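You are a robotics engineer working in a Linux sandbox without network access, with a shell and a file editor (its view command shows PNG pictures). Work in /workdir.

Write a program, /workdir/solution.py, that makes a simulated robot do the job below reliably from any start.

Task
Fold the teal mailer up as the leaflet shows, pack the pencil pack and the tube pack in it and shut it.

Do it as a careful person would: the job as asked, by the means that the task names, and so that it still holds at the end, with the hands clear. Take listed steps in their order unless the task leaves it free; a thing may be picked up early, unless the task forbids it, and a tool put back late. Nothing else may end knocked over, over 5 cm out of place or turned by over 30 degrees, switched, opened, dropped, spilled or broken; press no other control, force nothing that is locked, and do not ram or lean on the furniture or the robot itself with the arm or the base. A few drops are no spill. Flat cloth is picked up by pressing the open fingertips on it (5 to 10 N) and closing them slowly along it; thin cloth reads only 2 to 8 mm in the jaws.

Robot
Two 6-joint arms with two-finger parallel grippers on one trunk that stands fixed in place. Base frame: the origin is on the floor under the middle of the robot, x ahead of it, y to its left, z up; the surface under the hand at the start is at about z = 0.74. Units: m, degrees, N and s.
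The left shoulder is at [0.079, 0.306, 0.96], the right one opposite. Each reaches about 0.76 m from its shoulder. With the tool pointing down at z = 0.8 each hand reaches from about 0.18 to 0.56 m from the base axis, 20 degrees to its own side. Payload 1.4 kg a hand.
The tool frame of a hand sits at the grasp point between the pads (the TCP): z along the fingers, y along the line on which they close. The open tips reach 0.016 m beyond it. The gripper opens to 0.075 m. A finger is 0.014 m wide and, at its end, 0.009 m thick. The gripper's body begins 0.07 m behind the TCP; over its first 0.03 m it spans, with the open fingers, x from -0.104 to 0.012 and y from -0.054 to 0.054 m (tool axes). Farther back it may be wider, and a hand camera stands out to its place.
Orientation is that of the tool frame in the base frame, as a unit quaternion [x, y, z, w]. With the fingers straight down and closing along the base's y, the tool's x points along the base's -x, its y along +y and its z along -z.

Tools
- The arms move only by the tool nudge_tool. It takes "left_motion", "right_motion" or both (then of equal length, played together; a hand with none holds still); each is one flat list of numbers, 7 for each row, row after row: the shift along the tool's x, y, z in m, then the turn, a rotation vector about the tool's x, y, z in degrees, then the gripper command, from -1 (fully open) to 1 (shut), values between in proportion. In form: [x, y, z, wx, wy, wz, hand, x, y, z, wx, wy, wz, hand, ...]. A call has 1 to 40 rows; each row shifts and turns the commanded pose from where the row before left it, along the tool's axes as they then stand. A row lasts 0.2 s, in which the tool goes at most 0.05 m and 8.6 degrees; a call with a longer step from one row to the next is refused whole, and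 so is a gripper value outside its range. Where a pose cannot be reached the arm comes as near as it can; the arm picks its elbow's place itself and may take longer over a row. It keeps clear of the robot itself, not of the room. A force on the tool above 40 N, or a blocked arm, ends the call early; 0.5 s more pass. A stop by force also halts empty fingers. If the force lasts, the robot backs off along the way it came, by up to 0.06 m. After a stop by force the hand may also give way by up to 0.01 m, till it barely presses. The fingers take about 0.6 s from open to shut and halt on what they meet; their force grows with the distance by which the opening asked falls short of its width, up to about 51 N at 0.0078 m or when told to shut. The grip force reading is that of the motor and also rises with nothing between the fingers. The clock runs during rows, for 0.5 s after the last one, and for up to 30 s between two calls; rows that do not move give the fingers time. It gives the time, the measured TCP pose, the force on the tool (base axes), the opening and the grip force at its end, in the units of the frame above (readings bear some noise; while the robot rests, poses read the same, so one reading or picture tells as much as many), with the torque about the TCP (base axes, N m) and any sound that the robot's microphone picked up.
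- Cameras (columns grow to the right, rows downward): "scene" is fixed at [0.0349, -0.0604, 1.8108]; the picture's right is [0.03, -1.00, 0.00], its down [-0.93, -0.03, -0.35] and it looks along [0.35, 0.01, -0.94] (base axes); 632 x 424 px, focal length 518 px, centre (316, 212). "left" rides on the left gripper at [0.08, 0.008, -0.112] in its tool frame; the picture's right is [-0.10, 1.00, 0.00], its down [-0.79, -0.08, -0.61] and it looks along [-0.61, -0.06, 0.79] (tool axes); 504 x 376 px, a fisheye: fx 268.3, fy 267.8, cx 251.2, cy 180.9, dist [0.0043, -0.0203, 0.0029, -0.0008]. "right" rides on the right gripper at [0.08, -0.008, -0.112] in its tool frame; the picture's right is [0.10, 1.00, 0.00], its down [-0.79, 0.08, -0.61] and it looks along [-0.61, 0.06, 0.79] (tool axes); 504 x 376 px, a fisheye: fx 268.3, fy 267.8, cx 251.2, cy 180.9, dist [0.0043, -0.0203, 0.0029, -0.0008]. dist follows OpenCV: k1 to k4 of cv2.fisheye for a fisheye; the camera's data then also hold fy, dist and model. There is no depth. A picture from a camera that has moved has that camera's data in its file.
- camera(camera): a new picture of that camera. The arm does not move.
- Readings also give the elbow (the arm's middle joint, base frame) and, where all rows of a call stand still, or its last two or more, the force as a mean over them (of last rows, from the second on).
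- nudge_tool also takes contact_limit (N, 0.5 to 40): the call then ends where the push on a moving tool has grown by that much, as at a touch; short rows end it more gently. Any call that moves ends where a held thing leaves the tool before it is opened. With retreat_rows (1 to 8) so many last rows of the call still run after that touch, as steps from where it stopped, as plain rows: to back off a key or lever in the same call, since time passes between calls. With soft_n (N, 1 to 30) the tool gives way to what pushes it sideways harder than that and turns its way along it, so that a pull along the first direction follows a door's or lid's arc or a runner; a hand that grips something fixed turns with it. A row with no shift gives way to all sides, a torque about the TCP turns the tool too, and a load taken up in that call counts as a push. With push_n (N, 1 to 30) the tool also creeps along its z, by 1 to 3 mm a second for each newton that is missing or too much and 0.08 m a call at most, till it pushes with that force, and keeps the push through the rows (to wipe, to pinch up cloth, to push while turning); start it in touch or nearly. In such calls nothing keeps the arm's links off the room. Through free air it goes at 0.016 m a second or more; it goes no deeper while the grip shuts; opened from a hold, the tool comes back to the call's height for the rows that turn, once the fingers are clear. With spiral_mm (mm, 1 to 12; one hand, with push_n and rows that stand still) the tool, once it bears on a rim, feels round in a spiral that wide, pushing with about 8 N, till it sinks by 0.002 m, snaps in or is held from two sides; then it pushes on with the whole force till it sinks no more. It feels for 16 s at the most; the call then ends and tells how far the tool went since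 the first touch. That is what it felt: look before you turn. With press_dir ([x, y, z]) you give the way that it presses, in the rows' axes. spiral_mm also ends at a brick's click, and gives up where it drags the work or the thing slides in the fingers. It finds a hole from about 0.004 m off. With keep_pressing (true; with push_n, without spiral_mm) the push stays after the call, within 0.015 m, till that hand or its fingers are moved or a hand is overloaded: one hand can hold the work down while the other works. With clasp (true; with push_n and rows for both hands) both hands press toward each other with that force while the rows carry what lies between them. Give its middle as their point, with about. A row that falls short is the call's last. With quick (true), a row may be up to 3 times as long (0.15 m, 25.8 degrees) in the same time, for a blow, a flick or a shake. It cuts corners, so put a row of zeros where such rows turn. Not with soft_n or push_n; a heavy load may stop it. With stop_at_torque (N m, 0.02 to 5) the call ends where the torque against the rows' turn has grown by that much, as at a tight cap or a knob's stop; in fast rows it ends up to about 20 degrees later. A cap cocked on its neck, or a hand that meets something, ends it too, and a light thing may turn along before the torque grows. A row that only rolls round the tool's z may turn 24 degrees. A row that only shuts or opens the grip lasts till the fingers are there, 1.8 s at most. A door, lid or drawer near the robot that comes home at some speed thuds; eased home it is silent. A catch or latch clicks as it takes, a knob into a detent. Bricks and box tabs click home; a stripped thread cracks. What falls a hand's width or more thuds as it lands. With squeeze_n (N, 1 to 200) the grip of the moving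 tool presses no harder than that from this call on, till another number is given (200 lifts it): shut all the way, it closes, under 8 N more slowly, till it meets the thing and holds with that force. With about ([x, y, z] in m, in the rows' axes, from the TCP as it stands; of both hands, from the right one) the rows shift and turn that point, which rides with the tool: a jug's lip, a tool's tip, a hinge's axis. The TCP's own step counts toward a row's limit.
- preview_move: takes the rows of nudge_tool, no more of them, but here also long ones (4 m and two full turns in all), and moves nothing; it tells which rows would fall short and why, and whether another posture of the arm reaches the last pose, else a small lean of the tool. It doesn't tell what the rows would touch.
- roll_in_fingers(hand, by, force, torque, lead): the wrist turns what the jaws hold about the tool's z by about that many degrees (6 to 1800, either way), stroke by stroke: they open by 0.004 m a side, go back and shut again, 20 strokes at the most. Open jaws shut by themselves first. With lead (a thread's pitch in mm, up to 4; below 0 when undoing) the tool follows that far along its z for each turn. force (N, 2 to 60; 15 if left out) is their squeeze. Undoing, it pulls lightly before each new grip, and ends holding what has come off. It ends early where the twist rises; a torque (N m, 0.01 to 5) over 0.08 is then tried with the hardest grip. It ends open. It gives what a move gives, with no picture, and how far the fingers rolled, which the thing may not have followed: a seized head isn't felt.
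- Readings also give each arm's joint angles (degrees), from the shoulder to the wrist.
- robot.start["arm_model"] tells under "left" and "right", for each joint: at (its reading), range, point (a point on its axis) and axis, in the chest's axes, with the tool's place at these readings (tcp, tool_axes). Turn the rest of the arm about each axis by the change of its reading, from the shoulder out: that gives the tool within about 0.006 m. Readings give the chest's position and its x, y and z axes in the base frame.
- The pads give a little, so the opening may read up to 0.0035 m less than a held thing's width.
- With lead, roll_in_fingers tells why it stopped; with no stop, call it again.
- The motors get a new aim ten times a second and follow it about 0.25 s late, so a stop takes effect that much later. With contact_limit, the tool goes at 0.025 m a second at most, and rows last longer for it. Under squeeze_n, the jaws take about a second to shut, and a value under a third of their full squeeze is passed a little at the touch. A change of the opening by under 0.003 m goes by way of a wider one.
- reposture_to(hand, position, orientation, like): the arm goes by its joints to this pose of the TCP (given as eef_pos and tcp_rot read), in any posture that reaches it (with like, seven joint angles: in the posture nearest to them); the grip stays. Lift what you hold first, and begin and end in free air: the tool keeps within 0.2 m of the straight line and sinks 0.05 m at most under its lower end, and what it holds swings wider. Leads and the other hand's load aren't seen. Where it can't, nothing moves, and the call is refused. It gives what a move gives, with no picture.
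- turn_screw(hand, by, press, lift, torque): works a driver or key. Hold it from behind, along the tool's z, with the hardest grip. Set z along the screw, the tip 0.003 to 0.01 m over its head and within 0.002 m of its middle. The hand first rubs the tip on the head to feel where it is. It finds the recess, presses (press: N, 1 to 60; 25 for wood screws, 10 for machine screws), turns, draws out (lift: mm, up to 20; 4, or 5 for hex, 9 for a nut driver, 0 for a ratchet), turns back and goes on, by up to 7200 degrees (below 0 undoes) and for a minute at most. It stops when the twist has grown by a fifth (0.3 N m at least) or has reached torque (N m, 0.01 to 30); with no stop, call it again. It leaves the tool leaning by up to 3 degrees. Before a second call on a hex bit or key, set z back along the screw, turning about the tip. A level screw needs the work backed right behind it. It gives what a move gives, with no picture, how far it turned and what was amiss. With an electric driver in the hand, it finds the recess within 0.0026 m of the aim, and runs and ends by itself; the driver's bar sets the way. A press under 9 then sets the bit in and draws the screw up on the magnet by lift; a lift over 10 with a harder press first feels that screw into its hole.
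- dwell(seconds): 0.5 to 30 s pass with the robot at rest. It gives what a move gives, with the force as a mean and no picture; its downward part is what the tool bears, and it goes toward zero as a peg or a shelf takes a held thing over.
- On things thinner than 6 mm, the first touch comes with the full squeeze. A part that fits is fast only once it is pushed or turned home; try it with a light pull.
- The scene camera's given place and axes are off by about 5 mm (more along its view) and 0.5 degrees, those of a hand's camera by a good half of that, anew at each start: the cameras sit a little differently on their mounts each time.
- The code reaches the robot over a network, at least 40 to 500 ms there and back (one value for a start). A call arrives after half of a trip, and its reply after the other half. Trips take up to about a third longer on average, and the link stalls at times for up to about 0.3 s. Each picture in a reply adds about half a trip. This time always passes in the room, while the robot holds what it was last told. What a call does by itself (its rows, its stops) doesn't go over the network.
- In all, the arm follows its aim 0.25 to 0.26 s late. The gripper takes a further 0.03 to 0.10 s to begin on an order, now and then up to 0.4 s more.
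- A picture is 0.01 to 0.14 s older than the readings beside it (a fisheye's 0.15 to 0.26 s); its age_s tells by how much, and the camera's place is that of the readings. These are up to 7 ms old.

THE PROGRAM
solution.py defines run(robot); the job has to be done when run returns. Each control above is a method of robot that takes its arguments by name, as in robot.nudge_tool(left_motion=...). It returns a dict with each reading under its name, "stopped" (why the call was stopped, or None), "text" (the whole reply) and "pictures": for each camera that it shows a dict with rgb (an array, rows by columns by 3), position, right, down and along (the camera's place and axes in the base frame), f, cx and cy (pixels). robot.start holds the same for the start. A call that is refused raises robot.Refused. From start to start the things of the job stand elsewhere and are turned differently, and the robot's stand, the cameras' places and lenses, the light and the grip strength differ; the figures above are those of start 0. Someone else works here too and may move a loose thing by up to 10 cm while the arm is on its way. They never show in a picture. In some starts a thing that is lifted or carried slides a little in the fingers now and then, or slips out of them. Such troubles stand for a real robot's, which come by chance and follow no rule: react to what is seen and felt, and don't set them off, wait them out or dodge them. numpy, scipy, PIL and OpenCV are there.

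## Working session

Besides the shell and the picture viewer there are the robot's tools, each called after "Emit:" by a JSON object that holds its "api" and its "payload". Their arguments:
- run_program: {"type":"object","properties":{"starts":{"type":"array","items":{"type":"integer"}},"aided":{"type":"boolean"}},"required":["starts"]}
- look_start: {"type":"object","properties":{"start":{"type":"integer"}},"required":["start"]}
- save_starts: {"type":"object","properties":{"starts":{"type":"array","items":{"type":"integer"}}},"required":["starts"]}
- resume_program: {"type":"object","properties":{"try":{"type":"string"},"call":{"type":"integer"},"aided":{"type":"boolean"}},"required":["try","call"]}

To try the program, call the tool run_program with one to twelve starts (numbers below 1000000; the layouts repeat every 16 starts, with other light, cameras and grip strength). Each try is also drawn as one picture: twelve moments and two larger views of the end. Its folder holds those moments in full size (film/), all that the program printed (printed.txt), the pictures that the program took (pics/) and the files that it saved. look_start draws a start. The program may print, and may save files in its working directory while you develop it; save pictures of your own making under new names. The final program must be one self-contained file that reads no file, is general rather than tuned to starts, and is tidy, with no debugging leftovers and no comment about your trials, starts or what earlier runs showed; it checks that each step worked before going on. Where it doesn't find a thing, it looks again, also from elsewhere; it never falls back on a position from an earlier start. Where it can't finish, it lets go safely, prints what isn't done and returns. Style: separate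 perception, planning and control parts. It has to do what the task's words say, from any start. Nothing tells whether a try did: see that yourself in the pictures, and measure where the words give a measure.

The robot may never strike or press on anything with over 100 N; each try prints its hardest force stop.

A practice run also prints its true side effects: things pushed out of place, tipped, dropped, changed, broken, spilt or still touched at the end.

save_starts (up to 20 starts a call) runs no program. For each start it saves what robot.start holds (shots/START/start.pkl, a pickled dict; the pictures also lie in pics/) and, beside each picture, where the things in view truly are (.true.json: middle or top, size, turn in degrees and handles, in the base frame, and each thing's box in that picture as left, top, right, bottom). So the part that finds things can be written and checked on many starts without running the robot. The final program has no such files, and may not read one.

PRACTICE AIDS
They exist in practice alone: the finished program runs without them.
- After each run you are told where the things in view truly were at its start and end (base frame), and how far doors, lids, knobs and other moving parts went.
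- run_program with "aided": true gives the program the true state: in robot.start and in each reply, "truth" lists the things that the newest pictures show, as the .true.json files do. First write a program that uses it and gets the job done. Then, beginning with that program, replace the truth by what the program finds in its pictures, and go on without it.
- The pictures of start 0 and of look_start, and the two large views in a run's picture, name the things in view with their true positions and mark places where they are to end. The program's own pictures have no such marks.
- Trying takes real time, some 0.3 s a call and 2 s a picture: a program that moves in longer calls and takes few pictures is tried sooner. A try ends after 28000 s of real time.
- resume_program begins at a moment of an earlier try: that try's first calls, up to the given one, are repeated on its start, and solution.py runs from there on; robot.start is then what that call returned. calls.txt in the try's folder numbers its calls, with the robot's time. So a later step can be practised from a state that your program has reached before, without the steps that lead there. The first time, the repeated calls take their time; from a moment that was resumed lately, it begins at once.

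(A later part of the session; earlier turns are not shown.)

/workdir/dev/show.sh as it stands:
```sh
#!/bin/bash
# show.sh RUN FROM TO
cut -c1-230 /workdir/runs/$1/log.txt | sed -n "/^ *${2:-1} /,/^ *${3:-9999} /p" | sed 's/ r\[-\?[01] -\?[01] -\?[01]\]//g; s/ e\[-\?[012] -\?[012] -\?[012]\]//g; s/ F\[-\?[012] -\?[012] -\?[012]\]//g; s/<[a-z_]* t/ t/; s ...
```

```bash
cd /workdir; dev/show.sh 074_start7 140 200 | cut -c1-260
```

```text
140 crease_back:25 t352/731 [363 -40 -179] back=92 be+=-39 lid=-36 |L[21 -22 -2] e[2 -1 -5] F[1 -3 21] w0.0 |R[2 93 121] F[-3 -1 -0] w2.1 
141 crease_back:26 t354/733 [363 -40 -179] back=82 lid=-39 tuck=12 |L[21 -22 -2] e[2 -1 -5] F[0 -1 22] w0.0 |R[1 94 122] w69.8 
142 crease_back:27 t357/735 [363 -40 -179] be-=-39 |L[19 -18 104] e[-1 3 1] w0.0 |R[-1 150 199] e[-1 3 1] w69.8 
143 retire:5 t360/737 [363 -40 -179]  |L[64 -309 235] w74.8 |R[62 230 234] w74.6 
   144 LOOK left survey:4<back_wall good n118 s0.98 a0.96 dM[1 2 -1]   1.9s
   145 LOOK right survey:4<back_wall good n117 s0.76 a0.97 dM[1 3 -1]  ['lid'] 4.4s
STEP 3 fold the first side wall call 145 t360 wall 747 [363 -40 -179] back=82 be+=-39 be-=-39 front=59 fe+=-2 fe-=-2* in-=24* lid=-39 tuck=12 pen[406 367 748 0 0] tub[496 -408 748 48 0]
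   HOP pinch None hold ('front', 'right', -1, -30, 0) True 88 to [365 0 -90] goal [365 0 -90] margin 21 0.0s
146 approach:4 t370/752 [363 -40 -179]  |R[30 -76 87] w39.9 
   147 LOOK right approach:5<clamp good n115 s0.80 a0.98 dM[1 2 -1]  ['back'] 4.4s
148 clamp:10 t376/761 [363 -40 -179]  |R[31 -75 36] w39.9 
149 clamp:11 t384/771 [362 -40 -179] back=80 be+=-38 be-=-38 front=87 lid=-40 |R[29 -52 42] w3.0 
150 carry:2 t388/777 [366 2 -90]tilt1  |R[42 -31 43] w3.0 
151 bend:2 t390/780 [362 2 -89] front=67 |R[32 -69 38] w3.0 
152 release:6 t391/781 [362 2 -89]  |R[32 -69 39] w29.7 
153 release:7 t392/782 [362 2 -89]  |R[29 -87 81] w29.7 
154 approach:4 t394/783 [362 2 -89]  |R[60 -79 83] w34.6 
   155 LOOK right approach:5<hold_front good n95 s0.77 a0.98 dM[3 5 -1] be- -41/-37 ['tuck'] 3.6s
156 hold_front:3 t400/792 [367 3 -88]  |R[59 -55 8] e[1 -3 -1] w34.7 
157 hold_front:4 t401/794 [364 4 -89] front=90 |R[57 -52 9] w2.7 
158 hold_front:6 t402/796 [364 3 -89]  |R[58 -52 8] F[-1 -2 11] w2.7 
159 approach:4 t406/802 [365 3 -89]  |L[-124 -85 69] w0.1 |R[58 -52 8] F[-2 -2 11] w2.7 
   160 LOOK left approach:5<turn_ear good n115 s0.81 a0.97 dM[6 4 -0]   1.8s
161 turn_ear:9 t410/810 [365 3 -89]  |L[-116 -77 19] w0.1 |R[56 -55 8] F[-1 -1 11] w2.7 
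162 turn_ear:9 t411/812 [365 3 -89] fe-=20 |L[-119 -49 18] w0.1 |R[56 -55 8] F[-1 -1 11] w2.7 
163 turn_ear:9 t413/818 [366 3 -90] fe+=-0 fe-=169 in-=20 top-=-1 |L[-57 -36 19] e[1 -4 -0] w0.1 |R[57 -54 8] F[-0 -2 13] w2.7 
164 turn_ear:9 t416/821 [366 3 -90] fe-=87 in-=18 |L[-125 -7 77] e[0 3 1] w0.1 |R[57 -54 8] F[-0 -2 11] w2.7 
165 approach:4 t418/824 [366 3 -90]  |L[-125 -81 71] e[1 4 1] w0.1 |R[56 -54 8] F[-0 -1 11] w2.7 
   166 LOOK left approach:5<turn_ear good n141 s0.90 a0.98 dM[6 3 -0] back 84/80 be- -41/-36 in- 26/18  1.8s
167 approach:4 t425/840 [366 3 -90]  |L[-162 105 60] w0.1 |R[57 -53 8] F[0 -1 12] w2.7 
   168 LOOK left approach:5<turn_ear good n128 s0.84 a0.95 loc[-2 -3 -1] dM[3 5 0] back 85/80 be- -41/-36 in- 24/18  2.6s
169 turn_ear:9 t429/855 [366 3 -90]  |L[-103 102 21] e[-0 0 -3] w0.1 |R[60 -55 8] F[-1 -1 12] w2.7 
170 turn_ear:9 t431/860 [366 3 -89] be-=24 |L[-115 49 22] F[0 4 -0] w0.1 |R[60 -55 8] F[-0 -1 12] w2.7 
171 turn_ear:9 t434/867 [366 2 -90]tilt1 back=74 be-=152 front=92 |L[-53 36 27] e[6 5 6] w0.1 |R[60 -55 8] F[-2 -0 10] w2.7 
172 turn_ear:9 t436/874 [366 2 -89] back=79 be-=77 |L[-125 11 76] w0.1 |R[60 -55 8] F[-0 -1 12] w2.7 
173 approach:4 t441/885 [366 2 -89]  |L[-160 105 60] w0.1 |R[60 -55 8] F[-1 -2 12] w2.7 
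   174 LOOK left approach:5<turn_ear sound n117 s0.87 a0.93 dM[1 6 -1] back 84/79 be- 84/77 in- 24/18  3.4s
175 approach:4 t450/908 [366 2 -89]  |L[-82 31 87] e[3 -1 -1] w34.1 |R[62 -56 8] F[-1 -1 12] w2.7 
   176 LOOK left approach:5<stand_back_wall good n111 s0.75 a0.97 dM[3 5 -1] back 83/79 lid -46/-42 ['back'] 4.2s
177 stand_back_wall:5 t457/928 [366 2 -89] be-=90 |L[-83 31 43] w1.5 |R[60 -56 8] F[-1 -1 13] w2.7 
178 stand_back_wall:6 t458/932 [366 2 -89] back=89 |L[-84 24 39] F[-0 2 4] w1.5 |R[60 -56 8] F[-1 -1 11] w2.7 
179 stand_back_wall:7 t460/936 [366 2 -89] back=82 be-=77 |L[-85 29 39] w29.5 |R[60 -56 8] F[-1 -2 12] w2.7 
180 stand_back_wall:8 t461/938 [366 2 -89] be+=-36 |L[-85 28 85] w29.5 |R[60 -56 8] F[-1 -0 12] w2.7 
181 approach:4 t464/945 [366 2 -89]  |L[-240 -10 59] w0.3 |R[60 -56 8] F[-0 -2 12] w2.7 
   182 LOOK left approach:5<roll_wall good n138 s0.77 a0.96 dM[1 4 -1] back 87/82  2.6s
183 roll_wall:6 t468/958 [366 2 -89]  |L[-227 -9 13] w0.3 |R[62 -54 8] F[-1 -1 11] w2.7 
184 roll_wall:7 t469/962 [367 0 -90]tilt9 front=90 out+=3 top+=5 |R[63 -53 19] e[0 1 6] F[-2 0 5] w2.7 
185 roll_wall:8 t471/965 [367 0 -90]tilt9  |L[-189 -11 22] w0.3 
186 roll_wall:9 t473/971 [367 1 -90] in-=28 out+=1 out-=5 top+=1 top-=2 |R[61 -54 8] F[3 -2 10] w2.7 
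187 roll_wall:12 t477/981 [367 1 -90] back=79 be-=88 fe-=89 in-=91 out-=85 top-=13 |L[-67 -6 50] e[4 4 2] F[-1 0 3] w49.7 |R[62 -54 8] F[2 -1 11] w2.7 
188 roll_wall:13 t480/988 [368 1 -90] back=82 be-=107 fe-=118 in-=121 out-=91 top-=2 |L[-62 -7 45] e[19 3 20] r[-1 -7 0] F[-3 -3 10] w40.4 |R[62 -54 8] F[0 -1 12] w2.7 
189 roll_wall:14 t482/992 [368 1 -90] be-=90 fe-=91 in-=133 top-=24 |L[-74 -3 31] e[14 7 11] r[1 -4 -0] F[1 -0 5] w24.3 |R[62 -54 8] F[1 -1 11] w2.7 
190 roll_wall:15 t484/996 [368 1 -90] in-=126 top-=42 |L[-76 -3 26] e[9 7 7] r[2 -2 0] w15.6 |R[61 -54 8] F[1 -1 13] w2.7 
SETBACK roll_wall:16 the side wall is not doubled up in the jaws
END [368 1 -90] back=82 be+=-36 be-=90 front=91 fe-=90 in-=126 lid=-42* out-=90 top-=42 tuck=12* pen[406 367 748 0 0] tub[496 -408 748 48 0]
wall {'nudge_tool': 792, 'camera': 74} cpu 123
```

```bash
cd /workdir; dev/show.sh 074_start14 100 200 | cut -c1-230 | grep -v "turn_ear:9\|crease_back" | tail -75
```

```text
   100 LOOK right survey:4<back_wall good n116 s0.79 a0.94 dM[11 4 -1]   2.7s
STEP 3 fold the first side wall call 100 t264 wall 576 [393 -40 179] back=82 be+=-40 be-=-40 front=60 fe+=-3 fe-=-3* in+=19 lid=-40 tuck=11 pen[416 358 748 -179 0] tub[526 -356 748 163 0]
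   HOP pinch None hold ('front', 'right', -1, -30, -20) True 88 to [400 0 -90] goal [400 0 -90] margin 38 0.1s
101 approach:4 t272/581 [393 -40 179]  |R[32 -78 87] w40.0 {'stops so far': '1, the hardest at 40 N'}
   102 LOOK right approach:5<clamp good n95 s0.77 a0.98 dM[11 3 -1]  ['back ear+'] 4.3s
103 clamp:10 t278/596 [393 -40 179]  |R[32 -76 35] w40.0 {'stops so far': '1, the hardest at 40 N'}
104 clamp:11 t286/620 [394 -34 180] back=80 front=87 |R[30 -56 43] e[-0 -3 2] w2.7 {'stops so far': '1, the hardest at 40 N'}
105 carry:2 t291/636 [411 11 -89]tilt1  |R[35 -28 45] e[-3 0 1] w2.7 {'stops so far': '1, the hardest at 40 N'}
106 bend:2 t292/641 [410 11 -89] be-=-38 front=67 |R[28 -66 41] w2.7 {'stops so far': '1, the hardest at 40 N'}
107 release:6 t293/642 [410 11 -89]  |R[29 -68 40] w30.0 {'stops so far': '1, the hardest at 40 N'}
108 release:7 t295/644 [410 11 -89]  |R[30 -87 83] w30.0 {'stops so far': '1, the hardest at 40 N'}
109 approach:4 t296/647 [410 11 -89]  |R[58 -78 85] w34.8 {'stops so far': '1, the hardest at 40 N'}
   110 LOOK right approach:5<hold_front good n121 s0.90 a0.97 dM[8 -6 -1] back 84/80  1.9s
111 hold_front:3 t300/653 [415 12 -88] be+=-37 front=69 |R[58 -54 10] w34.8 {'stops so far': '1, the hardest at 40 N'}
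112 hold_front:4 t302/655 [414 12 -89] front=91 lid=-42 |R[56 -50 12] e[-2 1 3] w2.4 {'stops so far': '1, the hardest at 40 N'}
113 hold_front:6 t303/657 [414 12 -89]  |R[57 -52 9] F[-1 1 9] w2.4 {'stops so far': '1, the hardest at 40 N'}
114 approach:4 t307/662 [414 12 -89] fe+=-2 |L[-127 -87 68] w0.1 |R[57 -52 9] F[-1 -0 12] w2.4 {'stops so far': '1, the hardest at 40 N'}
   115 LOOK left approach:5<turn_ear good n119 s0.89 a0.97 dM[9 -4 -1] back 84/80  1.6s
120 approach:4 t318/690 [414 11 -89]  |L[-126 -85 73] e[0 -0 3] w0.1 |R[56 -58 9] F[-1 -1 11] w2.4 {'stops so far': '1, the hardest at 40 N'}
   121 LOOK left approach:5<turn_ear good n157 s0.95 a0.97 dM[9 -4 -1] back 84/80  2.3s
122 approach:4 t327/718 [414 11 -89]  |L[-164 103 58] e[-4 -1 -2] F[1 -4 -0] w0.1 |R[56 -58 9] F[0 1 12] w2.4 {'stops so far': '1, the hardest at 40 N'}
   123 LOOK left approach:5<turn_ear good n141 s0.89 a0.97 dM[8 -3 -1] be- -42/-37  2.4s
128 approach:4 t344/747 [415 11 -89]  |L[-164 102 58] e[-4 -2 -2] w0.1 |R[57 -59 9] F[-1 -1 11] w2.4 {'stops so far': '1, the hardest at 40 N'}
   129 LOOK left approach:5<turn_ear good n142 s0.94 a0.96 dM[8 -3 -1]   2.5s
130 approach:4 t351/760 [414 11 -89]  |L[-84 33 88] e[1 -3 -2] w34.1 |R[57 -59 9] F[-1 0 11] w2.4 {'stops so far': '1, the hardest at 40 N'}
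   131 LOOK left approach:5<stand_back_wall good n94 s0.72 a0.96 dM[9 -2 -1]  ['back', 'wing+'] 4.8s
132 stand_back_wall:5 t358/776 [414 11 -89] be-=90 |L[-85 32 42] e[0 -3 -3] w1.7 |R[57 -59 9] F[-0 -1 12] w2.4 {'stops so far': '1, the hardest at 40 N'}
133 stand_back_wall:6 t360/778 [414 11 -89] back=93 |L[-84 22 37] e[1 -3 -3] F[1 4 0] w1.7 |R[57 -59 9] F[0 1 11] w2.4 {'stops so far': '1, the hardest at 40 N'}
134 stand_back_wall:7 t362/781 [414 11 -89] back=82 be-=80 |L[-86 25 38] e[-1 -2 -4] w29.5 |R[57 -59 9] F[-0 -0 12] w2.4 {'stops so far': '1, the hardest at 40 N'}
135 stand_back_wall:8 t363/783 [414 11 -89]  |L[-85 29 86] w29.5 |R[57 -59 9] F[-1 -0 11] w2.4 {'stops so far': '1, the hardest at 40 N'}
136 approach:4 t366/787 [414 11 -89]  |L[-242 -13 60] e[-2 -3 -0] w0.1 |R[57 -59 9] F[-0 -0 10] w2.4 {'stops so far': '1, the hardest at 40 N'}
   137 LOOK left approach:5<roll_wall good n169 s0.90 a0.97 dM[9 -2 -1]   1.5s
138 roll_wall:6 t369/794 [414 11 -89]  |L[-230 -13 14] e[-2 -3 -0] w0.1 |R[57 -59 9] F[1 -0 11] w2.4 {'stops so far': '1, the hardest at 40 N'}
139 roll_wall:7 t370/797 [416 9 -89]tilt9 out+=3 top+=4 |R[58 -56 21] e[-1 2 8] F[-1 -1 6] w2.4 {'stops so far': '1, the hardest at 40 N'}
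140 roll_wall:8 t372/799 [416 9 -89]tilt9 out-=3 |L[-193 -14 22] e[-3 -4 0] w0.1 {'stops so far': '1, the hardest at 40 N'}
141 roll_wall:9 t374/803 [417 9 -89] in-=6 out+=1 out-=13 top+=1 top-=7 |R[57 -58 9] F[2 0 9] w2.4 {'stops so far': '1, the hardest at 40 N'}
142 roll_wall:12 t378/810 [417 9 -89] back=80 be-=90 fe-=90 in-=37 out-=90 top-=63 |L[-74 -11 49] e[-3 -1 0] F[-3 -1 3] w50.4 |R[58 -59 9] F[1 -0 10] w2.4 {'stops so far': '1, the hardest 
143 roll_wall:13 t381/815 [417 9 -89] in-=104 |L[-85 -11 24] e[-5 -1 -1] w32.5 |R[57 -59 9] F[3 -1 11] w2.4 {'stops so far': '1, the hardest at 40 N'}
144 roll_wall:14 t383/818 [417 9 -89] in-=118 |L[-87 -9 20] w13.7 |R[57 -59 9] F[3 0 11] w2.4 {'stops so far': '1, the hardest at 40 N'}
145 roll_wall:15 t384/821 [417 9 -89] top-=60 |L[-84 -10 17] w9.1 |R[57 -59 9] F[1 -1 10] w2.4 {'stops so far': '1, the hardest at 40 N'}
146 stay_on_wall:2 t386/824 [417 9 -89]  |L[-84 -10 17] w8.7 |R[57 -59 9] F[1 -1 10] w2.4 {'stops so far': '1, the hardest at 40 N'}
147 stay_on_wall:3 t387/825 [416 9 -89]  |L[-84 -11 15] e[0 -1 -3] F[1 1 8] w8.7 |R[57 -59 9] F[2 0 10] w2.4 {'stops so far': '1, the hardest at 40 N'}
148 let_go:6 t390/829 [417 9 -89]  |L[-84 -11 15] e[0 -1 -3] F[1 1 8] w8.7 |R[92 -61 82] w29.6 {'stops so far': '1, the hardest at 40 N'}
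STEP 4 fold the second side wall call 148 t390 wall 829 [417 9 -89] back=80 be+=-37* be-=90 front=91 fe-=90 in+=19 in-=119 lid=-42* out-=90 top-=60 tuck=11* pen[416 358 748 -179 0] tub[526 -356 748 163 0]
149 approach:4 t395/838 [417 10 -89]  |L[-84 -11 15] e[0 -1 -3] F[3 1 7] w8.7 |R[127 -86 70] w0.4 {'stops so far': '1, the hardest at 40 N'}
   150 LOOK right approach:5<turn_ear good n128 s0.87 a0.97 dM[8 -8 -2] in- 103/119 top- 76/60  2.6s
155 approach:4 t407/869 [417 11 -89]  |L[-86 -9 16] e[-1 -1 -3] F[-0 0 7] w8.7 |R[126 -85 71] w0.4 {'stops so far': '1, the hardest at 40 N'}
   156 LOOK right approach:5<turn_ear good n131 s0.88 a0.98 dM[7 -9 -2] in+ 22/17 in- 103/119 top- 76/60  1.7s
157 approach:4 t415/888 [417 11 -89]  |L[-84 -9 16] e[-1 -1 -3] F[1 -0 8] w8.7 |R[161 104 61] w0.4 {'stops so far': '1, the hardest at 40 N'}
   158 LOOK right approach:5<turn_ear good n120 s0.90 a0.96 dM[9 -8 -2] in+ 21/17 in- 103/119 top- 76/60  1.3s
163 approach:4 t432/926 [417 11 -89]  |L[-86 -10 16] e[-1 -0 -3] F[1 0 6] w8.7 |R[160 102 59] w0.4 {'stops so far': '1, the hardest at 40 N'}
   164 LOOK right approach:5<turn_ear good n109 s0.92 a0.95 dM[9 -7 -2] be+ 85/79 in- 103/119 top- 76/60  2.7s
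165 approach:4 t437/941 [417 11 -89]  |L[-86 -11 16] e[-1 -0 -3] F[0 1 8] w8.7 |R[241 -10 61] w0.4 {'stops so far': '1, the hardest at 40 N'}
   166 LOOK right approach:5<roll_wall good n132 s0.86 a0.96 dM[10 -8 -2] in- 103/119 top- 76/60  2.4s
167 roll_wall:6 t441/952 [417 11 -89]  |L[-87 -9 16] e[-1 -0 -3] F[1 0 7] w8.7 |R[229 -13 13] e[1 -3 -1] w0.4 {'stops so far': '1, the hardest at 40 N'}
168 roll_wall:7 t443/956 [417 17 -88]tilt8  |L[-92 -9 17] e[-3 -1 -2] w8.7 {'stops so far': '1, the hardest at 40 N'}
169 roll_wall:8 t444/959 [417 17 -88]tilt8  |R[190 -13 23] e[0 -3 1] w0.4 {'stops so far': '1, the hardest at 40 N'}
170 roll_wall:9 t446/963 [417 14 -88] in+=24 out+=6 top+=3 |L[-88 -11 16] e[-2 -2 -3] F[-1 -2 10] w8.7 {'stops so far': '1, the hardest at 40 N'}
171 roll_wall:12 t450/972 [418 14 -88] be+=88 fe+=89 in+=88 out+=86 top+=14 |L[-87 -10 16] e[-2 -2 -3] F[-2 -1 10] w8.7 |R[68 -13 51] e[-3 -3 2] w50.3 {'stops so far': '1, the hardest at 40 N
172 roll_wall:13 t453/977 [418 13 -88] back=82 be+=108 fe+=100 in+=119 out+=91 top+=1 |L[-87 -11 15] e[-1 -2 -3] F[-1 -4 11] w8.7 |R[64 -12 46] e[-16 -2 21] r[-1 7 0] F[0 -3 8] w37.3 {'stops so far': '1, the ha
173 roll_wall:14 t455/981 [419 13 -88] be+=90 fe+=90 in+=137 top+=10 |L[-87 -11 16] e[-1 -2 -3] F[-1 -3 10] w8.7 |R[73 -8 39] e[-14 2 19] r[1 5 0] F[-3 0 4] w24.3 {'stops so far': '1, the hardest at 40 N'}
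174 roll_wall:15 t457/987 [419 13 -88] in+=130 top+=33 |L[-87 -11 16] e[-1 -2 -3] F[-2 -3 11] w8.7 |R[76 -8 34] e[-9 2 15] r[1 3 1] F[-1 -1 4] w15.9 {'stops so far': '1, the hardest at 40 N'}
SETBACK roll_wall:16 the side wall is not doubled up in the jaws
175 let_go:6 t460/992 [418 14 -87]tilt2 be-=80 fe-=87 in+=125 in-=72 out-=52 top+=45 top-=34 |L[-87 -24 103] w32.4 {'stops so far': '1, the hardest at 40 N'}
176 let_go:6 t462/996 [398 -8 -86]tilt20 be+=84 front=78 fe+=84 in+=91 out+=66 top+=24 |R[84 -24 122] w36.8 {'stops so far': '1, the hardest at 40 N'}
177 retire:5 t465/1001 [398 -8 -86]tilt21 back=80 |L[-269 -114 236] e[-1 -0 3] w74.9 {'stops so far': '1, the hardest at 40 N'}
178 retire:5 t468/1003 [399 3 -87] be+=79 in+=74 out+=51 top+=21 |R[278 -107 231] e[6 1 -3] w75.1 {'stops so far': '1, the hardest at 40 N'}
   179 LOOK left survey:4 sound n38 s0.52 a0.95 dM[2 -1 -2] be+ 84/79 be- 90/80 in+ 64/74 in- 103/71 out+ 43/51 out- 90/51 top+ 51/21 top- 76/34 ['outer-'] 10.9s
   180 LOOK right survey:4 sound n35 s0.63 a0.94 dM[5 -0 -4] be+ 84/79 be- 90/80 in+ 58/74 in- 103/71 out- 90/51 top+ 51/21 top- 76/34 ['front'] 6.1s
181 approach:4 t488/1038 [399 3 -87] back=78 lid=-44 out-=48 |L[-84 -11 81] w30.0 {'stops so far': '1, the hardest at 40 N'}
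   182 LOOK left approach:5<hold_wall BAD n47 s0.27 a0.80 loc[-0 0 -3] dM[5 1 -3] back 84/78 be+ 84/79 be- 90/80 front 90/77 in- 103/71 out- 90/48 top- 76/34 wing- -7/0 ['outer+', 'top-'] 14.5s
SETBACK approach:5 the left hand's camera does not find the mailer
END [399 3 -87] back=78 be+=79 be-=80 front=77 fe+=84 fe-=86 in+=74 in-=71 lid=-44 out+=51* out-=48 top+=21* top-=34 tuck=11* pen[416 358 748 -179 0] tub[526 -356 748 163 0]
wall {'nudge_tool': 801, 'camera': 91} cpu 154
```

```bash
cd /workdir; grep -n "roll_wall" runs/073_start3/log.txt | cut -c1-230; grep -n "side\|SIDEK" dev/ops*.py | head -60; ls runs/074_start7/ runs/074_start7/film | head -80
```

```text
104:132 approach:4<roll_wall t347 [411 -2 -91]  |L[-240 -13 59] e[-0 -3 -1] r[-0 0 0] F[-1 0 1] w0.1 |R[58 -52 9] e[-0 2 0] r[0 -0 -0] F[0 -1 11] w2.5 
105:   133 LOOK left approach:5<roll_wall good n171 s0.87 a0.98 loc[0 -0 2] dM[-4 -5 0]  2.7s
106:134 roll_wall:6<side_wall t352 [411 -2 -91]  |L[-227 -12 15] e[1 -2 1] r[-0 -0 0] F[-1 -0 2] w0.1 |R[58 -51 9] e[-0 2 0] r[0 -0 -0] F[-0 -1 11] w2.5 
107:135 roll_wall:7<side_wall t354 [412 -4 -92]tilt9 out+=3 top+=4 |R[60 -50 20] e[-1 3 7] r[1 -0 -0] F[-1 0 4] w2.5 
108:136 roll_wall:8<side_wall t355 [412 -4 -92]tilt9 out-=3 |L[-191 -13 21] e[-1 -3 -1] r[-1 -0 0] F[-2 2 -1] w0.1 
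109:137 roll_wall:9<side_wall t357 [412 -5 -92] in-=7 out+=1 out-=12 top+=1 top-=7 |R[60 -51 9] e[1 1 0] r[0 -0 -0] F[2 -1 11] w2.5 
110:138 roll_wall:12<side_wall t362 [413 -6 -92] back=82 be-=90 fe-=90 in-=12 out-=90 top-=77 |L[-69 -10 52] e[1 0 3] r[-1 -1 -0] F[-0 -1 2] w50.1 |R[60 -51 9] e[1 2 0] r[0 -0 -0] F[-1 -2 10] w2.5 
111:139 roll_wall:13<side_wall t365 [413 -6 -92] in-=75 top-=88 |L[-80 -10 27] e[0 0 2] r[0 0 0] F[-0 0 2] w33.6 |R[60 -51 9] e[1 2 0] r[0 -0 -0] F[2 -0 12] w2.5 
112:140 roll_wall:14<side_wall t367 [413 -5 -92] in-=111 top-=70 |L[-82 -8 27] e[6 2 7] r[0 -1 -0] F[-2 0 2] w12.4 |R[60 -51 9] e[1 2 0] r[0 -0 -0] F[3 -2 14] w2.5 
113:141 roll_wall:15<side_wall t369 [413 -5 -92] in-=104 top-=76 |L[-80 -8 24] e[4 2 6] r[0 -1 -0] F[2 1 4] w9.3 |R[60 -51 9] e[1 2 0] r[0 -0 -0] F[2 -1 12] w2.5 
runs/074_start7/:
calls.txt
film
film.png
log.txt
pics
printed.txt
s022_hop.pkl
s022_pinch.pkl
s032_clamp.pkl
s042_hop.pkl
s042_pinch.pkl
s053_clamp.pkl
s059_hop.pkl
s059_pinch.pkl
s070_clamp.pkl
s080_clamp.pkl
s080_crease_front.pkl
s091_crease_back.pkl
s091_pinch.pkl
s105_clamp.pkl
s113_crease_back.pkl
s113_pinch.pkl
s127_clamp.pkl
s145_clamp.pkl
s145_hop.pkl
s153_hold_front.pkl
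s158_turn_ear.pkl
s166_turn_ear.pkl
s174_stand_back_wall.pkl
s180_roll_wall.pkl
solution.py
step0.pkl
step1.pkl
step2.pkl
step3.pkl
views

runs/074_start7/film:
00_0s.png
01_47s.png
02_67s.png
03_96s.png
04_116s.png
05_149s.png
06_180s.png
07_227s.png
08_272s.png
09_339s.png
10_400s.png
11_484s.png
```

```bash
cd /workdir; for r in 073_start3 074_start14 074_start7; do echo == $r; dev/show.sh $r | grep "crease_back:\(1[6-9]\|2[0-9]\)\|crease_front\|bend:2" | sed "s/ {'stops.*//" | cut -c1-200; done; sed -n 1,264p src/a_geometry.py | grep -n "PANELS\|Panel\|panel(" 
```

```text
== 073_start3
== 074_start14
52 bend:2 t157/325 [465 -65 140] front=85 |L[26 -49 50] e[-4 4 9] r[2 1 -0] F[-4 0 3] w2.1
54 bend:2 t161/338 [379 -99 -174] front=61 |L[22 -67 44] e[-8 3 7] F[-1 -1 3] w2.1
62 bend:2 t182/375 [384 -94 -174]tilt1 front=143 fe+=-11 fe-=-11 |R[31 -13 27] e[1 -0 7] F[3 0 10] w3.3
63 bend:2 t186/389 [380 -93 -173]tilt1 front=89 fe+=-3 fe-=-3 |R[32 -54 47] w1.9
65 bend:2 t188/395 [391 -31 -179]tilt1 front=86 |R[32 -53 47] e[2 2 3] F[1 2 3] w1.9
88 crease_back:17 t244/515 [393 -39 179] back=31 front=59 tuck=24 |L[20 -31 -2] e[1 -9 -5] r[-2 -1 1] F[1 -2 20] w0.0 |R[3 191 131] e[3 2 -3] w40.0
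89 crease_back:18 t245/518 [393 -39 179] back=33 tuck=26 |L[20 -31 -2] e[1 -9 -5] r[-2 -1 1] F[2 -0 21] w0.0 |R[1 151 90] w40.0
90 crease_back:19 t247/520 [393 -39 179] back=38 lid=6 tuck=1 |L[20 -31 -2] e[1 -9 -5] r[-2 -1 1] F[2 -2 21] w0.0 |R[1 150 92] w2.2
91 crease_back:22 t250/530 [393 -40 179] back=141 be+=-11 front=56 lid=-73 |L[19 -31 -3] e[0 -9 -6] r[-2 -1 1] F[-0 0 20] w0.0 |R[0 32 110] e[0 2 9] F[2 4 11] w2.2
92 crease_back:24 t251/533 [393 -40 179] back=147 be+=-27 be-=-27 lid=-77 |L[19 -31 -3] e[0 -9 -6] r[-2 -1 1] F[-1 -0 20] w0.0 |R[1 25 105] e[1 1 11] F[2 6 15] w2.2
93 crease_back:24 t252/537 [393 -40 179] back=159 be+=-69 be-=-69 lid=-88 |L[19 -31 -3] e[0 -9 -6] r[-2 -1 1] F[-0 0 19] w0.0 |R[1 18 95] e[1 -2 7] F[3 5 18] w2.2
94 crease_back:24 t253/541 [393 -40 179] back=162 be+=-79 be-=-79 lid=-90 |L[19 -31 -3] e[0 -9 -6] r[-2 -1 1] F[0 -1 20] w0.0 |R[2 16 91] e[2 -2 7] F[2 8 25] w2.2
95 crease_back:25 t256/553 [393 -40 179] back=94 be+=-40 lid=-40 |L[20 -31 -3] e[0 -8 -6] r[-2 -1 1] F[0 -1 21] w0.0 |R[-1 92 124] e[-1 -1 3] w2.2
96 crease_back:26 t258/557 [393 -40 179] back=82 tuck=11 |L[20 -31 -3] e[0 -8 -6] r[-2 -1 1] F[1 -1 21] w0.0 |R[-0 92 124] e[-0 -1 3] w69.7
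97 crease_back:27 t261/565 [393 -40 179] be-=-40 front=60 |L[16 -26 102] w0.0 |R[1 147 200] w69.7
106 bend:2 t292/641 [410 11 -89] be-=-38 front=67 |R[28 -66 41] w2.7
== 074_start7
38 bend:2 t109/232 [355 0 -145] in-=54 top-=5 |L[-171 -27 44] e[-0 3 9] F[-4 1 7] w2.2 
75 bend:2 t204/423 [352 -13 -144] back=0 front=84 |L[-60 -46 45] e[-0 7 4] F[2 -3 3] w2.7 
77 bend:2 t208/436 [360 -101 -174] front=51 |L[-61 -73 38] e[-1 3 5] w2.7 
85 bend:2 t232/492 [360 -99 -175] front=143 fe+=-10 fe-=-10 |R[31 -13 26] e[1 -0 6] F[1 2 10] w3.4 
86 bend:2 t236/502 [361 -98 -175] front=88 fe+=-2 fe-=-2 |R[31 -54 46] F[2 2 3] w1.8 
88 bend:2 t238/505 [363 -29 -180] front=86 |R[31 -55 47] F[3 3 2] w2.0 
133 crease_back:17 t340/708 [363 -40 -179] back=33 tuck=22 |L[22 -22 -2] e[2 -1 -5] F[1 -1 21] w0.0 |R[0 191 132] w39.7 
134 crease_back:18 t341/713 [363 -40 -179] tuck=24 |L[22 -22 -2] e[2 -1 -5] F[2 -2 21] w0.0 |R[2 150 89] e[2 2 -4] w39.7 
135 crease_back:19 t343/715 [363 -40 -179] back=39 lid=6 tuck=0 |L[22 -22 -2] e[2 -1 -5] F[2 -2 20] w0.0 |R[2 149 89] e[2 0 -4] w1.9 
136 crease_back:22 t346/721 [363 -40 -179] back=140 be+=-9 be-=-9 lid=-71 |L[21 -22 -2] e[1 -1 -5] F[2 -1 21] w0.0 |R[4 33 107] e[4 3 7] F[7 5 11] w1.9 
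137 crease_back:24 t347/722 [363 -40 -179] back=148 be+=-28 be-=-28 lid=-77 |L[21 -22 -2] e[1 -1 -5] F[0 -1 20] w0.0 |R[5 26 101] e[5 2 7] F[5 6 17] w1.9 
138 crease_back:24 t348/724 [363 -40 -179] back=159 be+=-68 be-=-68 lid=-88 |L[21 -22 -2] e[1 -1 -5] F[1 -1 21] w0.0 |R[5 20 91] e[5 -0 3] F[6 5 17] w1.9 
139 crease_back:24 t349/726 [363 -40 -179] back=162 be+=-79 be-=-79 lid=-90 |L[21 -22 -2] e[1 -1 -5] F[0 -1 21] w0.0 |R[6 18 87] e[6 1 4] F[3 9 26] w2.1 
140 crease_back:25 t352/731 [363 -40 -179] back=92 be+=-39 lid=-36 |L[21 -22 -2] e[2 -1 -5] F[1 -3 21] w0.0 |R[2 93 121] F[-3 -1 -0] w2.1 
141 crease_back:26 t354/733 [363 -40 -179] back=82 lid=-39 tuck=12 |L[21 -22 -2] e[2 -1 -5] F[0 -1 22] w0.0 |R[1 94 122] w69.8 
142 crease_back:27 t357/735 [363 -40 -179] be-=-39 |L[19 -18 104] e[-1 3 1] w0.0 |R[-1 150 199] e[-1 3 1] w69.8 
151 bend:2 t390/780 [362 2 -89] front=67 |R[32 -69 38] w3.0 
180:class Panel:
205:        Panel("floor", None, (1, 0), symmetric([(88, -51.5), (88, 51.5)]), (0, 1, 2)),
206:        Panel("front", "floor", (0, -1), symmetric([(85, -51.5), (85, -109.5)]), (0, 2)),
207:        Panel("back", "floor", (0, 1), symmetric([(85, 51.5), (85, 109.5)]), (0, 1, 2)),
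208:        Panel("lid", "back", (0, 1), symmetric([(77, 109.5), (77, 209)]), (0, 1, 2)),
209:        Panel("tuck", "lid", (0, 1), symmetric([(71, 209)] + corner)),
215:            panels.append(Panel(name + tag, parent, (s, 0), [(s * u, v) for u, v in outline], creases))
226:PANELS = _panels()
227:INDEX = {panel.name: k for k, panel in enumerate(PANELS)}
228:PARENT = [INDEX.get(panel.parent, -1) for panel in PANELS]
234:    for panel, parent, angle in zip(PANELS[1:], PARENT[1:], angles):
242:    table = np.zeros((len(PANELS), len(PANELS)), bool)
243:    for k in range(1, len(PANELS)):
260:PANEL_SAMPLES = [_panel_samples(panel) for panel in PANELS]
```

```bash
cd /workdir; cat src/a_geometry.py
```

```text
"""Fold the teal mailer, pack the two packs in it and shut it."""
import contextlib
import copy
import itertools
import math

import cv2
import numpy as np
from scipy.ndimage import map_coordinates
from scipy.optimize import least_squares
from scipy.spatial import ConvexHull, cKDTree
from scipy.spatial.transform import Rotation

# ======================================================================================
# Geometry
# ======================================================================================

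HANDS = ("left", "right")
SIDE = {"left": 1.0, "right": -1.0}
OTHER = {"left": "right", "right": "left"}
EX, EY, UP = np.eye(3)
MM = 1e-3
TABLE = 0.74
TIP = 0.016


def sind(a):
    return np.sin(np.radians(a))


def cosd(a):
    return np.cos(np.radians(a))


def wrap(a, period=360.0):
    return (a + period / 2) % period - period / 2


def unit(v):
    v = np.asarray(v, float)
    return v / (np.linalg.norm(v, axis=-1, keepdims=True) + 1e-12)


def exp_rot(v):
    t = float(np.sqrt(v[0] ** 2 + v[1] ** 2 + v[2] ** 2)) + 1e-12
    k = np.array([[0, -v[2], v[1]], [v[2], 0, -v[0]], [-v[1], v[0], 0]]) / t
    return np.eye(3) + np.sin(t) * k + (1 - np.cos(t)) * k @ k


def log_rot(R):
    return Rotation.from_matrix(R).as_rotvec()


def turn(axis, degrees):
    return exp_rot(unit(axis) * np.radians(degrees))


def pose(p=(0, 0, 0), R=np.eye(3)):
    T = np.eye(4)
    T[:3, :3], T[:3, 3] = R, p
    return T


def inverse(T):
    return pose(-T[:3, :3].T @ T[:3, 3], T[:3, :3].T)


def apply(T, points):
    return np.asarray(points, float) @ T[:3, :3].T + T[:3, 3]


def shifted(T, d):
    return pose(T[:3, 3] + d, T[:3, :3])


def nudged(T, twist):
    """T shifted by twist[:3] and turned about its own origin by twist[3:], in outer axes."""
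    return pose(T[:3, 3] + twist[:3], exp_rot(twist[3:]) @ T[:3, :3])


def frame(z, x):
    z = unit(z)
    x = unit(x - z * np.dot(x, z))
    return np.column_stack([x, np.cross(z, x), z])


def table_pose(x, y, yaw):
    return pose([x, y, TABLE], turn(UP, yaw))


def yaw_of(T):
    return float(np.degrees(np.arctan2(T[1, 0], T[0, 0])))


def between(A, B, t):
    R = A[:3, :3] @ exp_rot(t * log_rot(A[:3, :3].T @ B[:3, :3]))
    return pose(A[:3, 3] * (1 - t) + B[:3, 3] * t, R)


def steps(A, B, shift, degrees):
    angle = np.degrees(np.linalg.norm(log_rot(A[:3, :3].T @ B[:3, :3])))
    return max(1, int(np.ceil(max(np.linalg.norm(A[:3, 3] - B[:3, 3]) / shift, angle / degrees) - 1e-9)))


class Kinematics:
    """One arm's joint chain, all joints at zero, and its closed-form inverse."""

    LOW = np.radians([-148, -88, 2, -88, 2, -118])
    HIGH = np.radians([173, 118, 175, 88, 178, 118])

    def __init__(self, hand):
        s = self.side = SIDE[hand]
        y = 0.3 * s
        self.shoulder = np.array([0.06, y, 0.96])
        self.points = np.array([[0.06, y, 0.92], [0.08, y, 0.96], [0.08, y, 1.224],
                                [0.02, y, 1.469], [0.02, y, 1.543], [0.02, y, 1.543]])
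        self.axes = np.array([[0, 0, -s], [0, 1, 0], [0, 1, 0], [0, 1, 0], [-s, 0, 0], [0, 1, 0]], float)
        self.tool = pose([0.064, y - s * 0.1663, 1.543], [[1, 0, 0], [0, 0, -s], [0, s, 0]])

    def chain(self, q):
        """The tool pose, and a point on each joint's axis with that axis."""
        T, points, axes = np.eye(4), [], []
        for p, a, angle in zip(self.points, self.axes, q):
            points.append(apply(T, p))
            axes.append(T[:3, :3] @ a)
            R = exp_rot(a * angle)
            T = T @ pose(p - R @ p, R)
        return T @ self.tool, np.array(points), np.array(axes)

    def forward(self, q):
        return self.chain(q)[0]

    def jacobian(self, q):
        T, points, axes = self.chain(q)
        return np.vstack([np.cross(axes, T[:3, 3] - points).T, axes.T])

    def solve(self, T):
        """Joint angles for a tool pose, or None beyond the arm's length."""
        s = self.side
        x, z = T[:3, 0].tolist(), T[:3, 2].tolist()
        wrist = (T[:3, 3] - 0.1663 * T[:3, 2] - 0.044 * T[:3, 0] - self.shoulder).tolist()
        azimuth = math.atan2(wrist[1], wrist[0])
        ca, sa = math.cos(azimuth), math.sin(azimuth)
        pitch = math.atan2(ca * z[0] + sa * z[1], z[2]) % (2 * math.pi)
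        cp, sp = math.cos(pitch), math.sin(pitch)
        r, h = math.hypot(wrist[0], wrist[1]) - 0.02 - 0.074 * sp, wrist[2] - 0.074 * cp
        upper, fore, crank = 0.264, math.hypot(0.06, 0.245), math.atan2(0.06, 0.245)
        c = (r * r + h * h - upper ** 2 - fore ** 2) / (2 * upper * fore)
        if abs(c) > 1:
            return None
        elbow = math.acos(c)
        lift = math.atan2(r, h) - math.atan2(fore * math.sin(elbow), upper + fore * c)
        sway = math.acos(min(max(s * (sa * z[0] - ca * z[1]), -1), 1))
        ahead, aside = ca * x[0] + sa * x[1], ca * x[1] - sa * x[0]
        roll = math.atan2(-s * aside * math.sin(sway) - (sp * ahead + cp * x[2]) * math.cos(sway), cp * ahead - sp * x[2])
        return np.array([-s * azimuth, lift, elbow + crank, pitch - lift - elbow - crank, sway, roll])

    def slack(self, q):
        """Degrees left to the nearest joint limit or to a stretched elbow."""
        return math.degrees(min(np.minimum(q - self.LOW, self.HIGH - q).min(), q[2] - 0.4))

    def margin(self, T):
        q = self.solve(T)
        return -90.0 if q is None else self.slack(q)


KINEMATICS = {hand: Kinematics(hand) for hand in HANDS}


# ======================================================================================
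# The mailer: u runs along its length, v toward the lid, w up
# ======================================================================================

CARD = 3 * MM
HALF_LENGTH = 88 * MM
TAG, HAND_AT = {1: "+", -1: "-"}, {1: "right", -1: "left"}
SPANS = {"lid": (-60, 100), "front ear": (-25, 105), "back ear": (-60, 105), "wing": (-20, 180)}


class Panel:
    """A convex piece of the blank. Its outline (mm) begins and ends on its crease."""

    def __init__(self, name, parent, outward, outline, creases=()):
        self.name, self.parent = name, parent
        self.span = np.radians(SPANS.get(name.strip("+-"), (-8, 120)))
        self.outline = np.column_stack([np.array(outline) * MM, np.zeros(len(outline))])
        self.hinge = (self.outline[0] + self.outline[-1]) / 2
        self.axis = np.cross([*outward, 0.0], UP)
        self.middle = self.outline.mean(0)
        self.along = unit(np.roll(self.outline, -1, 0) - self.outline)
        self.normals = np.cross(self.along, UP)
        self.normals *= np.sign(((self.outline - self.middle) * self.normals).sum(1))[:, None]
        self.creases = {len(outline) - 1, *creases}

    def contains(self, points, margin=0.0):
        return (points @ self.normals.T - (self.outline * self.normals).sum(1) < margin).all(-1)


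def _panels():
    def symmetric(half):
        return half + [(-u, v) for u, v in reversed(half)]

    corner = [(49 + 22 * cosd(a), 238 + 22 * sind(a)) for a in (0, 30, 60, 90)]
    panels = [
        Panel("floor", None, (1, 0), symmetric([(88, -51.5), (88, 51.5)]), (0, 1, 2)),
        Panel("front", "floor", (0, -1), symmetric([(85, -51.5), (85, -109.5)]), (0, 2)),
        Panel("back", "floor", (0, 1), symmetric([(85, 51.5), (85, 109.5)]), (0, 1, 2)),
        Panel("lid", "back", (0, 1), symmetric([(77, 109.5), (77, 209)]), (0, 1, 2)),
        Panel("tuck", "lid", (0, 1), symmetric([(71, 209)] + corner)),
    ]
    ear = [(85, 55), (130, 55), (130, 92), (108, 107), (85, 107)]
    wing = [(77, 114), (85, 116), (95, 121), (105, 129), (115, 140), (125, 154), (125, 186), (77, 203)]
    for s, tag in TAG.items():
        def add(name, parent, outline, creases=()):
            panels.append(Panel(name + tag, parent, (s, 0), [(s * u, v) for u, v in outline], creases))

        add("front ear", "front", [(u, -v) for u, v in ear])
        add("back ear", "back", ear)
        add("wing", "lid", wing)
        add("outer", "floor", [(88, -53), (146.3, -53), (146.3, 53), (88, 53)], (1,))
        add("top", "outer" + tag, [(146.3, -49.5), (153, -49.5), (153, 49.5), (146.3, 49.5)], (1,))
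        add("inner", "top" + tag, [(153, -49.5), (209.5, -47), (209.5, 47), (153, 49.5)])
    return panels


PANELS = _panels()
INDEX = {panel.name: k for k, panel in enumerate(PANELS)}
PARENT = [INDEX.get(panel.parent, -1) for panel in PANELS]


def panel_poses(M, angles):
    """For each panel, the motion from the flat blank's mid-plane to its place; angles in radians."""
    poses = [M @ pose([0, 0, CARD / 2])]
    for panel, parent, angle in zip(PANELS[1:], PARENT[1:], angles):
        R = exp_rot(panel.axis * angle)
        poses.append(poses[parent] @ pose(panel.hinge - R @ panel.hinge, R))
    return np.array(poses)


def carried_by():
    """Which panels (rows) each crease (columns) carries."""
    table = np.zeros((len(PANELS), len(PANELS)), bool)
    for k in range(1, len(PANELS)):
        table[k] = table[PARENT[k]]
        table[k, k] = True
    return table[:, 1:]


CARRIED = carried_by()


def _panel_samples(panel, spacing=12 * MM):
    low, high = panel.outline.min(0), panel.outline.max(0)
    grid = np.array([[u, v, 0] for u in np.arange(low[0], high[0], 2 * spacing) for v in np.arange(low[1], high[1], 2 * spacing)])
    borders = [np.linspace(a, b, int(np.linalg.norm(b - a) / spacing) + 1, endpoint=False)
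               for a, b in zip(panel.outline, np.roll(panel.outline, -1, 0))]
    return np.vstack([grid[panel.contains(grid)]] + borders)


PANEL_SAMPLES = [_panel_samples(panel) for panel in PANELS]


def mailer_points(M, angles):
    return np.vstack([apply(T, samples) for T, samples in zip(panel_poses(M, angles), PANEL_SAMPLES)])
```

```bash
cd /workdir; for r in 073_start3 074_start14; do echo == $r; cut -c1-250 runs/$r/log.txt | grep "turn_ear:9\|stand_back_wall:\|stay_on" | sed "s/ {'stops.*//; s/<side_wall//; s/ r\[[^]]*\]//g" | awk -F'|' '{print $1 "|" $2 ((NF>2 && $0 ~ /R\[1[0-9][0-9]/) ? "|" $3 : "")}' | cut -c1-170; done; grep -n "front=" runs/074_start7/log.txt | sed 's/|.*//' | awk '{printf "%s %s ", $1, $2; for(i=3;i<=NF;i++) if($i ~ /^front=/) printf "%s; ", $i}'
```

```text
== 073_start3
112 turn_ear:9 t287 [410 -1 -91]  |L[-117 -77 20] e[0 1 -0] F[-0 -1 1] w0.0 
113 turn_ear:9 t288 [410 -1 -91] fe+=-2 fe-=21 |L[-118 -51 19] e[1 -1 -1] F[-0 -2 1] w0.0 
114 turn_ear:9 t291 [411 -2 -92] fe-=169 |L[-56 -38 20] e[2 -6 1] F[-2 -0 -0] w0.0 
115 turn_ear:9 t294 [411 -2 -91] fe-=88 |L[-124 -8 76] e[1 2 -0] F[0 -0 -1] w0.0 
120 turn_ear:9 t311 [411 -2 -91]  |L[-103 98 19] e[0 -4 -5] F[0 -2 -1] w0.0 
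121 turn_ear:9 t313 [411 -2 -91] back=85 be-=27 |L[-114 48 22] e[2 -1 -1] F[0 4 -1] w0.0 
122 turn_ear:9 t316 [412 -2 -92] back=79 be-=161 |L[-60 40 26] e[-1 9 5] F[-2 -3 2] w0.0 
123 turn_ear:9 t318 [411 -2 -92] be-=83 |L[-126 10 76] e[-1 -0 -0] F[0 2 -0] w0.0 
128 stand_back_wall:5 t340 [411 -2 -91] be-=90 |L[-84 34 46] e[1 -1 0] F[1 0 1] w1.6 
129 stand_back_wall:6 t341 [411 -2 -91] back=93 |L[-83 24 41] e[2 -1 1] F[1 3 2] w1.6 
130 stand_back_wall:7 t343 [411 -2 -91] back=84 be-=83 |L[-85 29 40] e[-0 1 -1] F[-1 -1 0] w29.7 
131 stand_back_wall:8 t344 [411 -2 -91]  |L[-85 30 86] e[-0 3 -0] F[1 1 -1] w29.7 
142 stay_on_wall:2 t370 [413 -5 -92]  |L[-80 -8 24] e[4 2 6] F[1 0 2] w8.7 
143 stay_on_wall:3 t372 [413 -5 -92]  |L[-80 -9 23] e[4 1 4] F[-0 0 8] w8.7 
== 074_start14
116 turn_ear:9 t310/669 [414 12 -89]  |L[-119 -81 18] e[-2 -3 -2] F[0 -2 1] w0.1 
117 turn_ear:9 t311/671 [414 12 -89] fe-=16 |L[-121 -53 19] e[-2 -3 -1] F[-1 -3 0] w0.1 
118 turn_ear:9 t314/677 [415 11 -89] fe-=170 |L[-58 -39 19] e[-0 -7 -0] F[-1 0 1] w0.1 
119 turn_ear:9 t317/685 [414 11 -89] fe-=87 |L[-127 -9 76] e[-2 1 0] F[-0 -1 -1] w0.1 
124 turn_ear:9 t332/729 [414 11 -89]  |L[-106 100 21] e[-3 -2 -3] F[-2 5 -2] w0.1 
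125 turn_ear:9 t333/732 [414 11 -89] back=82 be-=27 |L[-118 47 22] e[-2 -2 -1] F[-0 5 -1] w0.1 
126 turn_ear:9 t336/736 [415 11 -89] back=78 be-=158 |L[-60 37 24] e[-1 6 3] F[-2 -2 1] w0.1 
127 turn_ear:9 t339/740 [415 11 -89] be-=80 |L[-127 10 75] e[-2 0 -1] F[2 1 -2] w0.1 
132 stand_back_wall:5 t358/776 [414 11 -89] be-=90 |L[-85 32 42] e[0 -3 -3] F[1 0 1] w1.7 
133 stand_back_wall:6 t360/778 [414 11 -89] back=93 |L[-84 22 37] e[1 -3 -3] F[1 4 0] w1.7 
134 stand_back_wall:7 t362/781 [414 11 -89] back=82 be-=80 |L[-86 25 38] e[-1 -2 -4] F[0 -1 -0] w29.5 
135 stand_back_wall:8 t363/783 [414 11 -89]  |L[-85 29 86] e[-0 1 -1] F[1 1 0] w29.5 
146 stay_on_wall:2 t386/824 [417 9 -89]  |L[-84 -10 17] e[1 0 -1] F[2 2 -0] w8.7 
147 stay_on_wall:3 t387/825 [416 9 -89]  |L[-84 -11 15] e[0 -1 -3] F[1 1 8] w8.7 
151 turn_ear:9 t399/850 [417 10 -89]  |L[-85 -9 15] e[0 -1 -3] F[2 -0 8] w8.7 |R[117 -79 20] e[0 -1 0] F[1 -1 1] w0.4
152 turn_ear:9 t400/853 [417 10 -89] fe+=16 |L[-85 -9 15] e[0 -1 -3] F[2 1 6] w8.7 |R[120 -53 20] e[1 -3 -0] F[0 -3 1] w0.4
153 turn_ear:9 t402/860 [417 11 -89] fe+=171 out+=-1 |L[-86 -9 16] e[-1 -1 -3] F[-0 0 9] w8.7 
154 turn_ear:9 t405/865 [417 11 -89] fe+=87 in+=17 top+=-0 |L[-86 -9 16] e[-1 -1 -3] F[2 0 8] w8.7 |R[126 -9 77] e[1 1 1] F[-0 0 -1] w0.4
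159 turn_ear:9 t418/897 [417 11 -89]  |L[-86 -10 16] e[-1 -1 -3] F[1 0 7] w8.7 |R[103 101 21] e[0 -1 -3] F[0 4 -2] w0.4
160 turn_ear:9 t420/902 [416 11 -89] be+=25 |L[-86 -11 16] e[-1 -1 -3] F[0 0 8] w8.7 |R[116 47 23] e[0 -2 -0] F[-1 4 -1] w0.4
161 turn_ear:9 t423/908 [417 11 -89] be+=155 |L[-86 -10 16] e[-1 -1 -3] F[0 1 8] w8.7 
162 turn_ear:9 t425/914 [417 11 -89] be+=79 |L[-86 -10 16] e[-1 -0 -3] F[1 1 7] w8.7 |R[126 9 76] e[1 -1 0] F[0 1 -1] w0.4
62:49 pinch:13<hop front=5; 63:50 pinch:16<hop front=8; 81:66 pinch:13<hop front=13; 82:67 pinch:16<hop front=60; 83:68 pinch:19<hop front=26; 89:74 clamp:11<hop front=55; 90:75 bend:2<hop front=84; 92:77 bend:2<release front=51; 93:78 release:6<hop front=45; 99:84 clamp:11<crease_front front=86; 100:85 bend:2<crease_front front=143; 101:86 bend:2<crease_front front=88; 103:88 bend:2<release front=86; 104:89 release:6<crease_front front=76; 107:STEP 2 front=76; 120:104 crease_back:8<back_wall front=73; 121:105 crease_back:9<back_wall front=64; 125:108 let_go:6<withdraw front=59; 163:STEP 3 front=59; 168:149 clamp:11<hop front=87; 170:151 bend:2<release front=67; 176:157 hold_front:4<side_wall front=90; 190:171 turn_ear:9<side_wall front=92; 203:184 roll_wall:7<side_wall front=90; 211:END [368 front=91; 
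```

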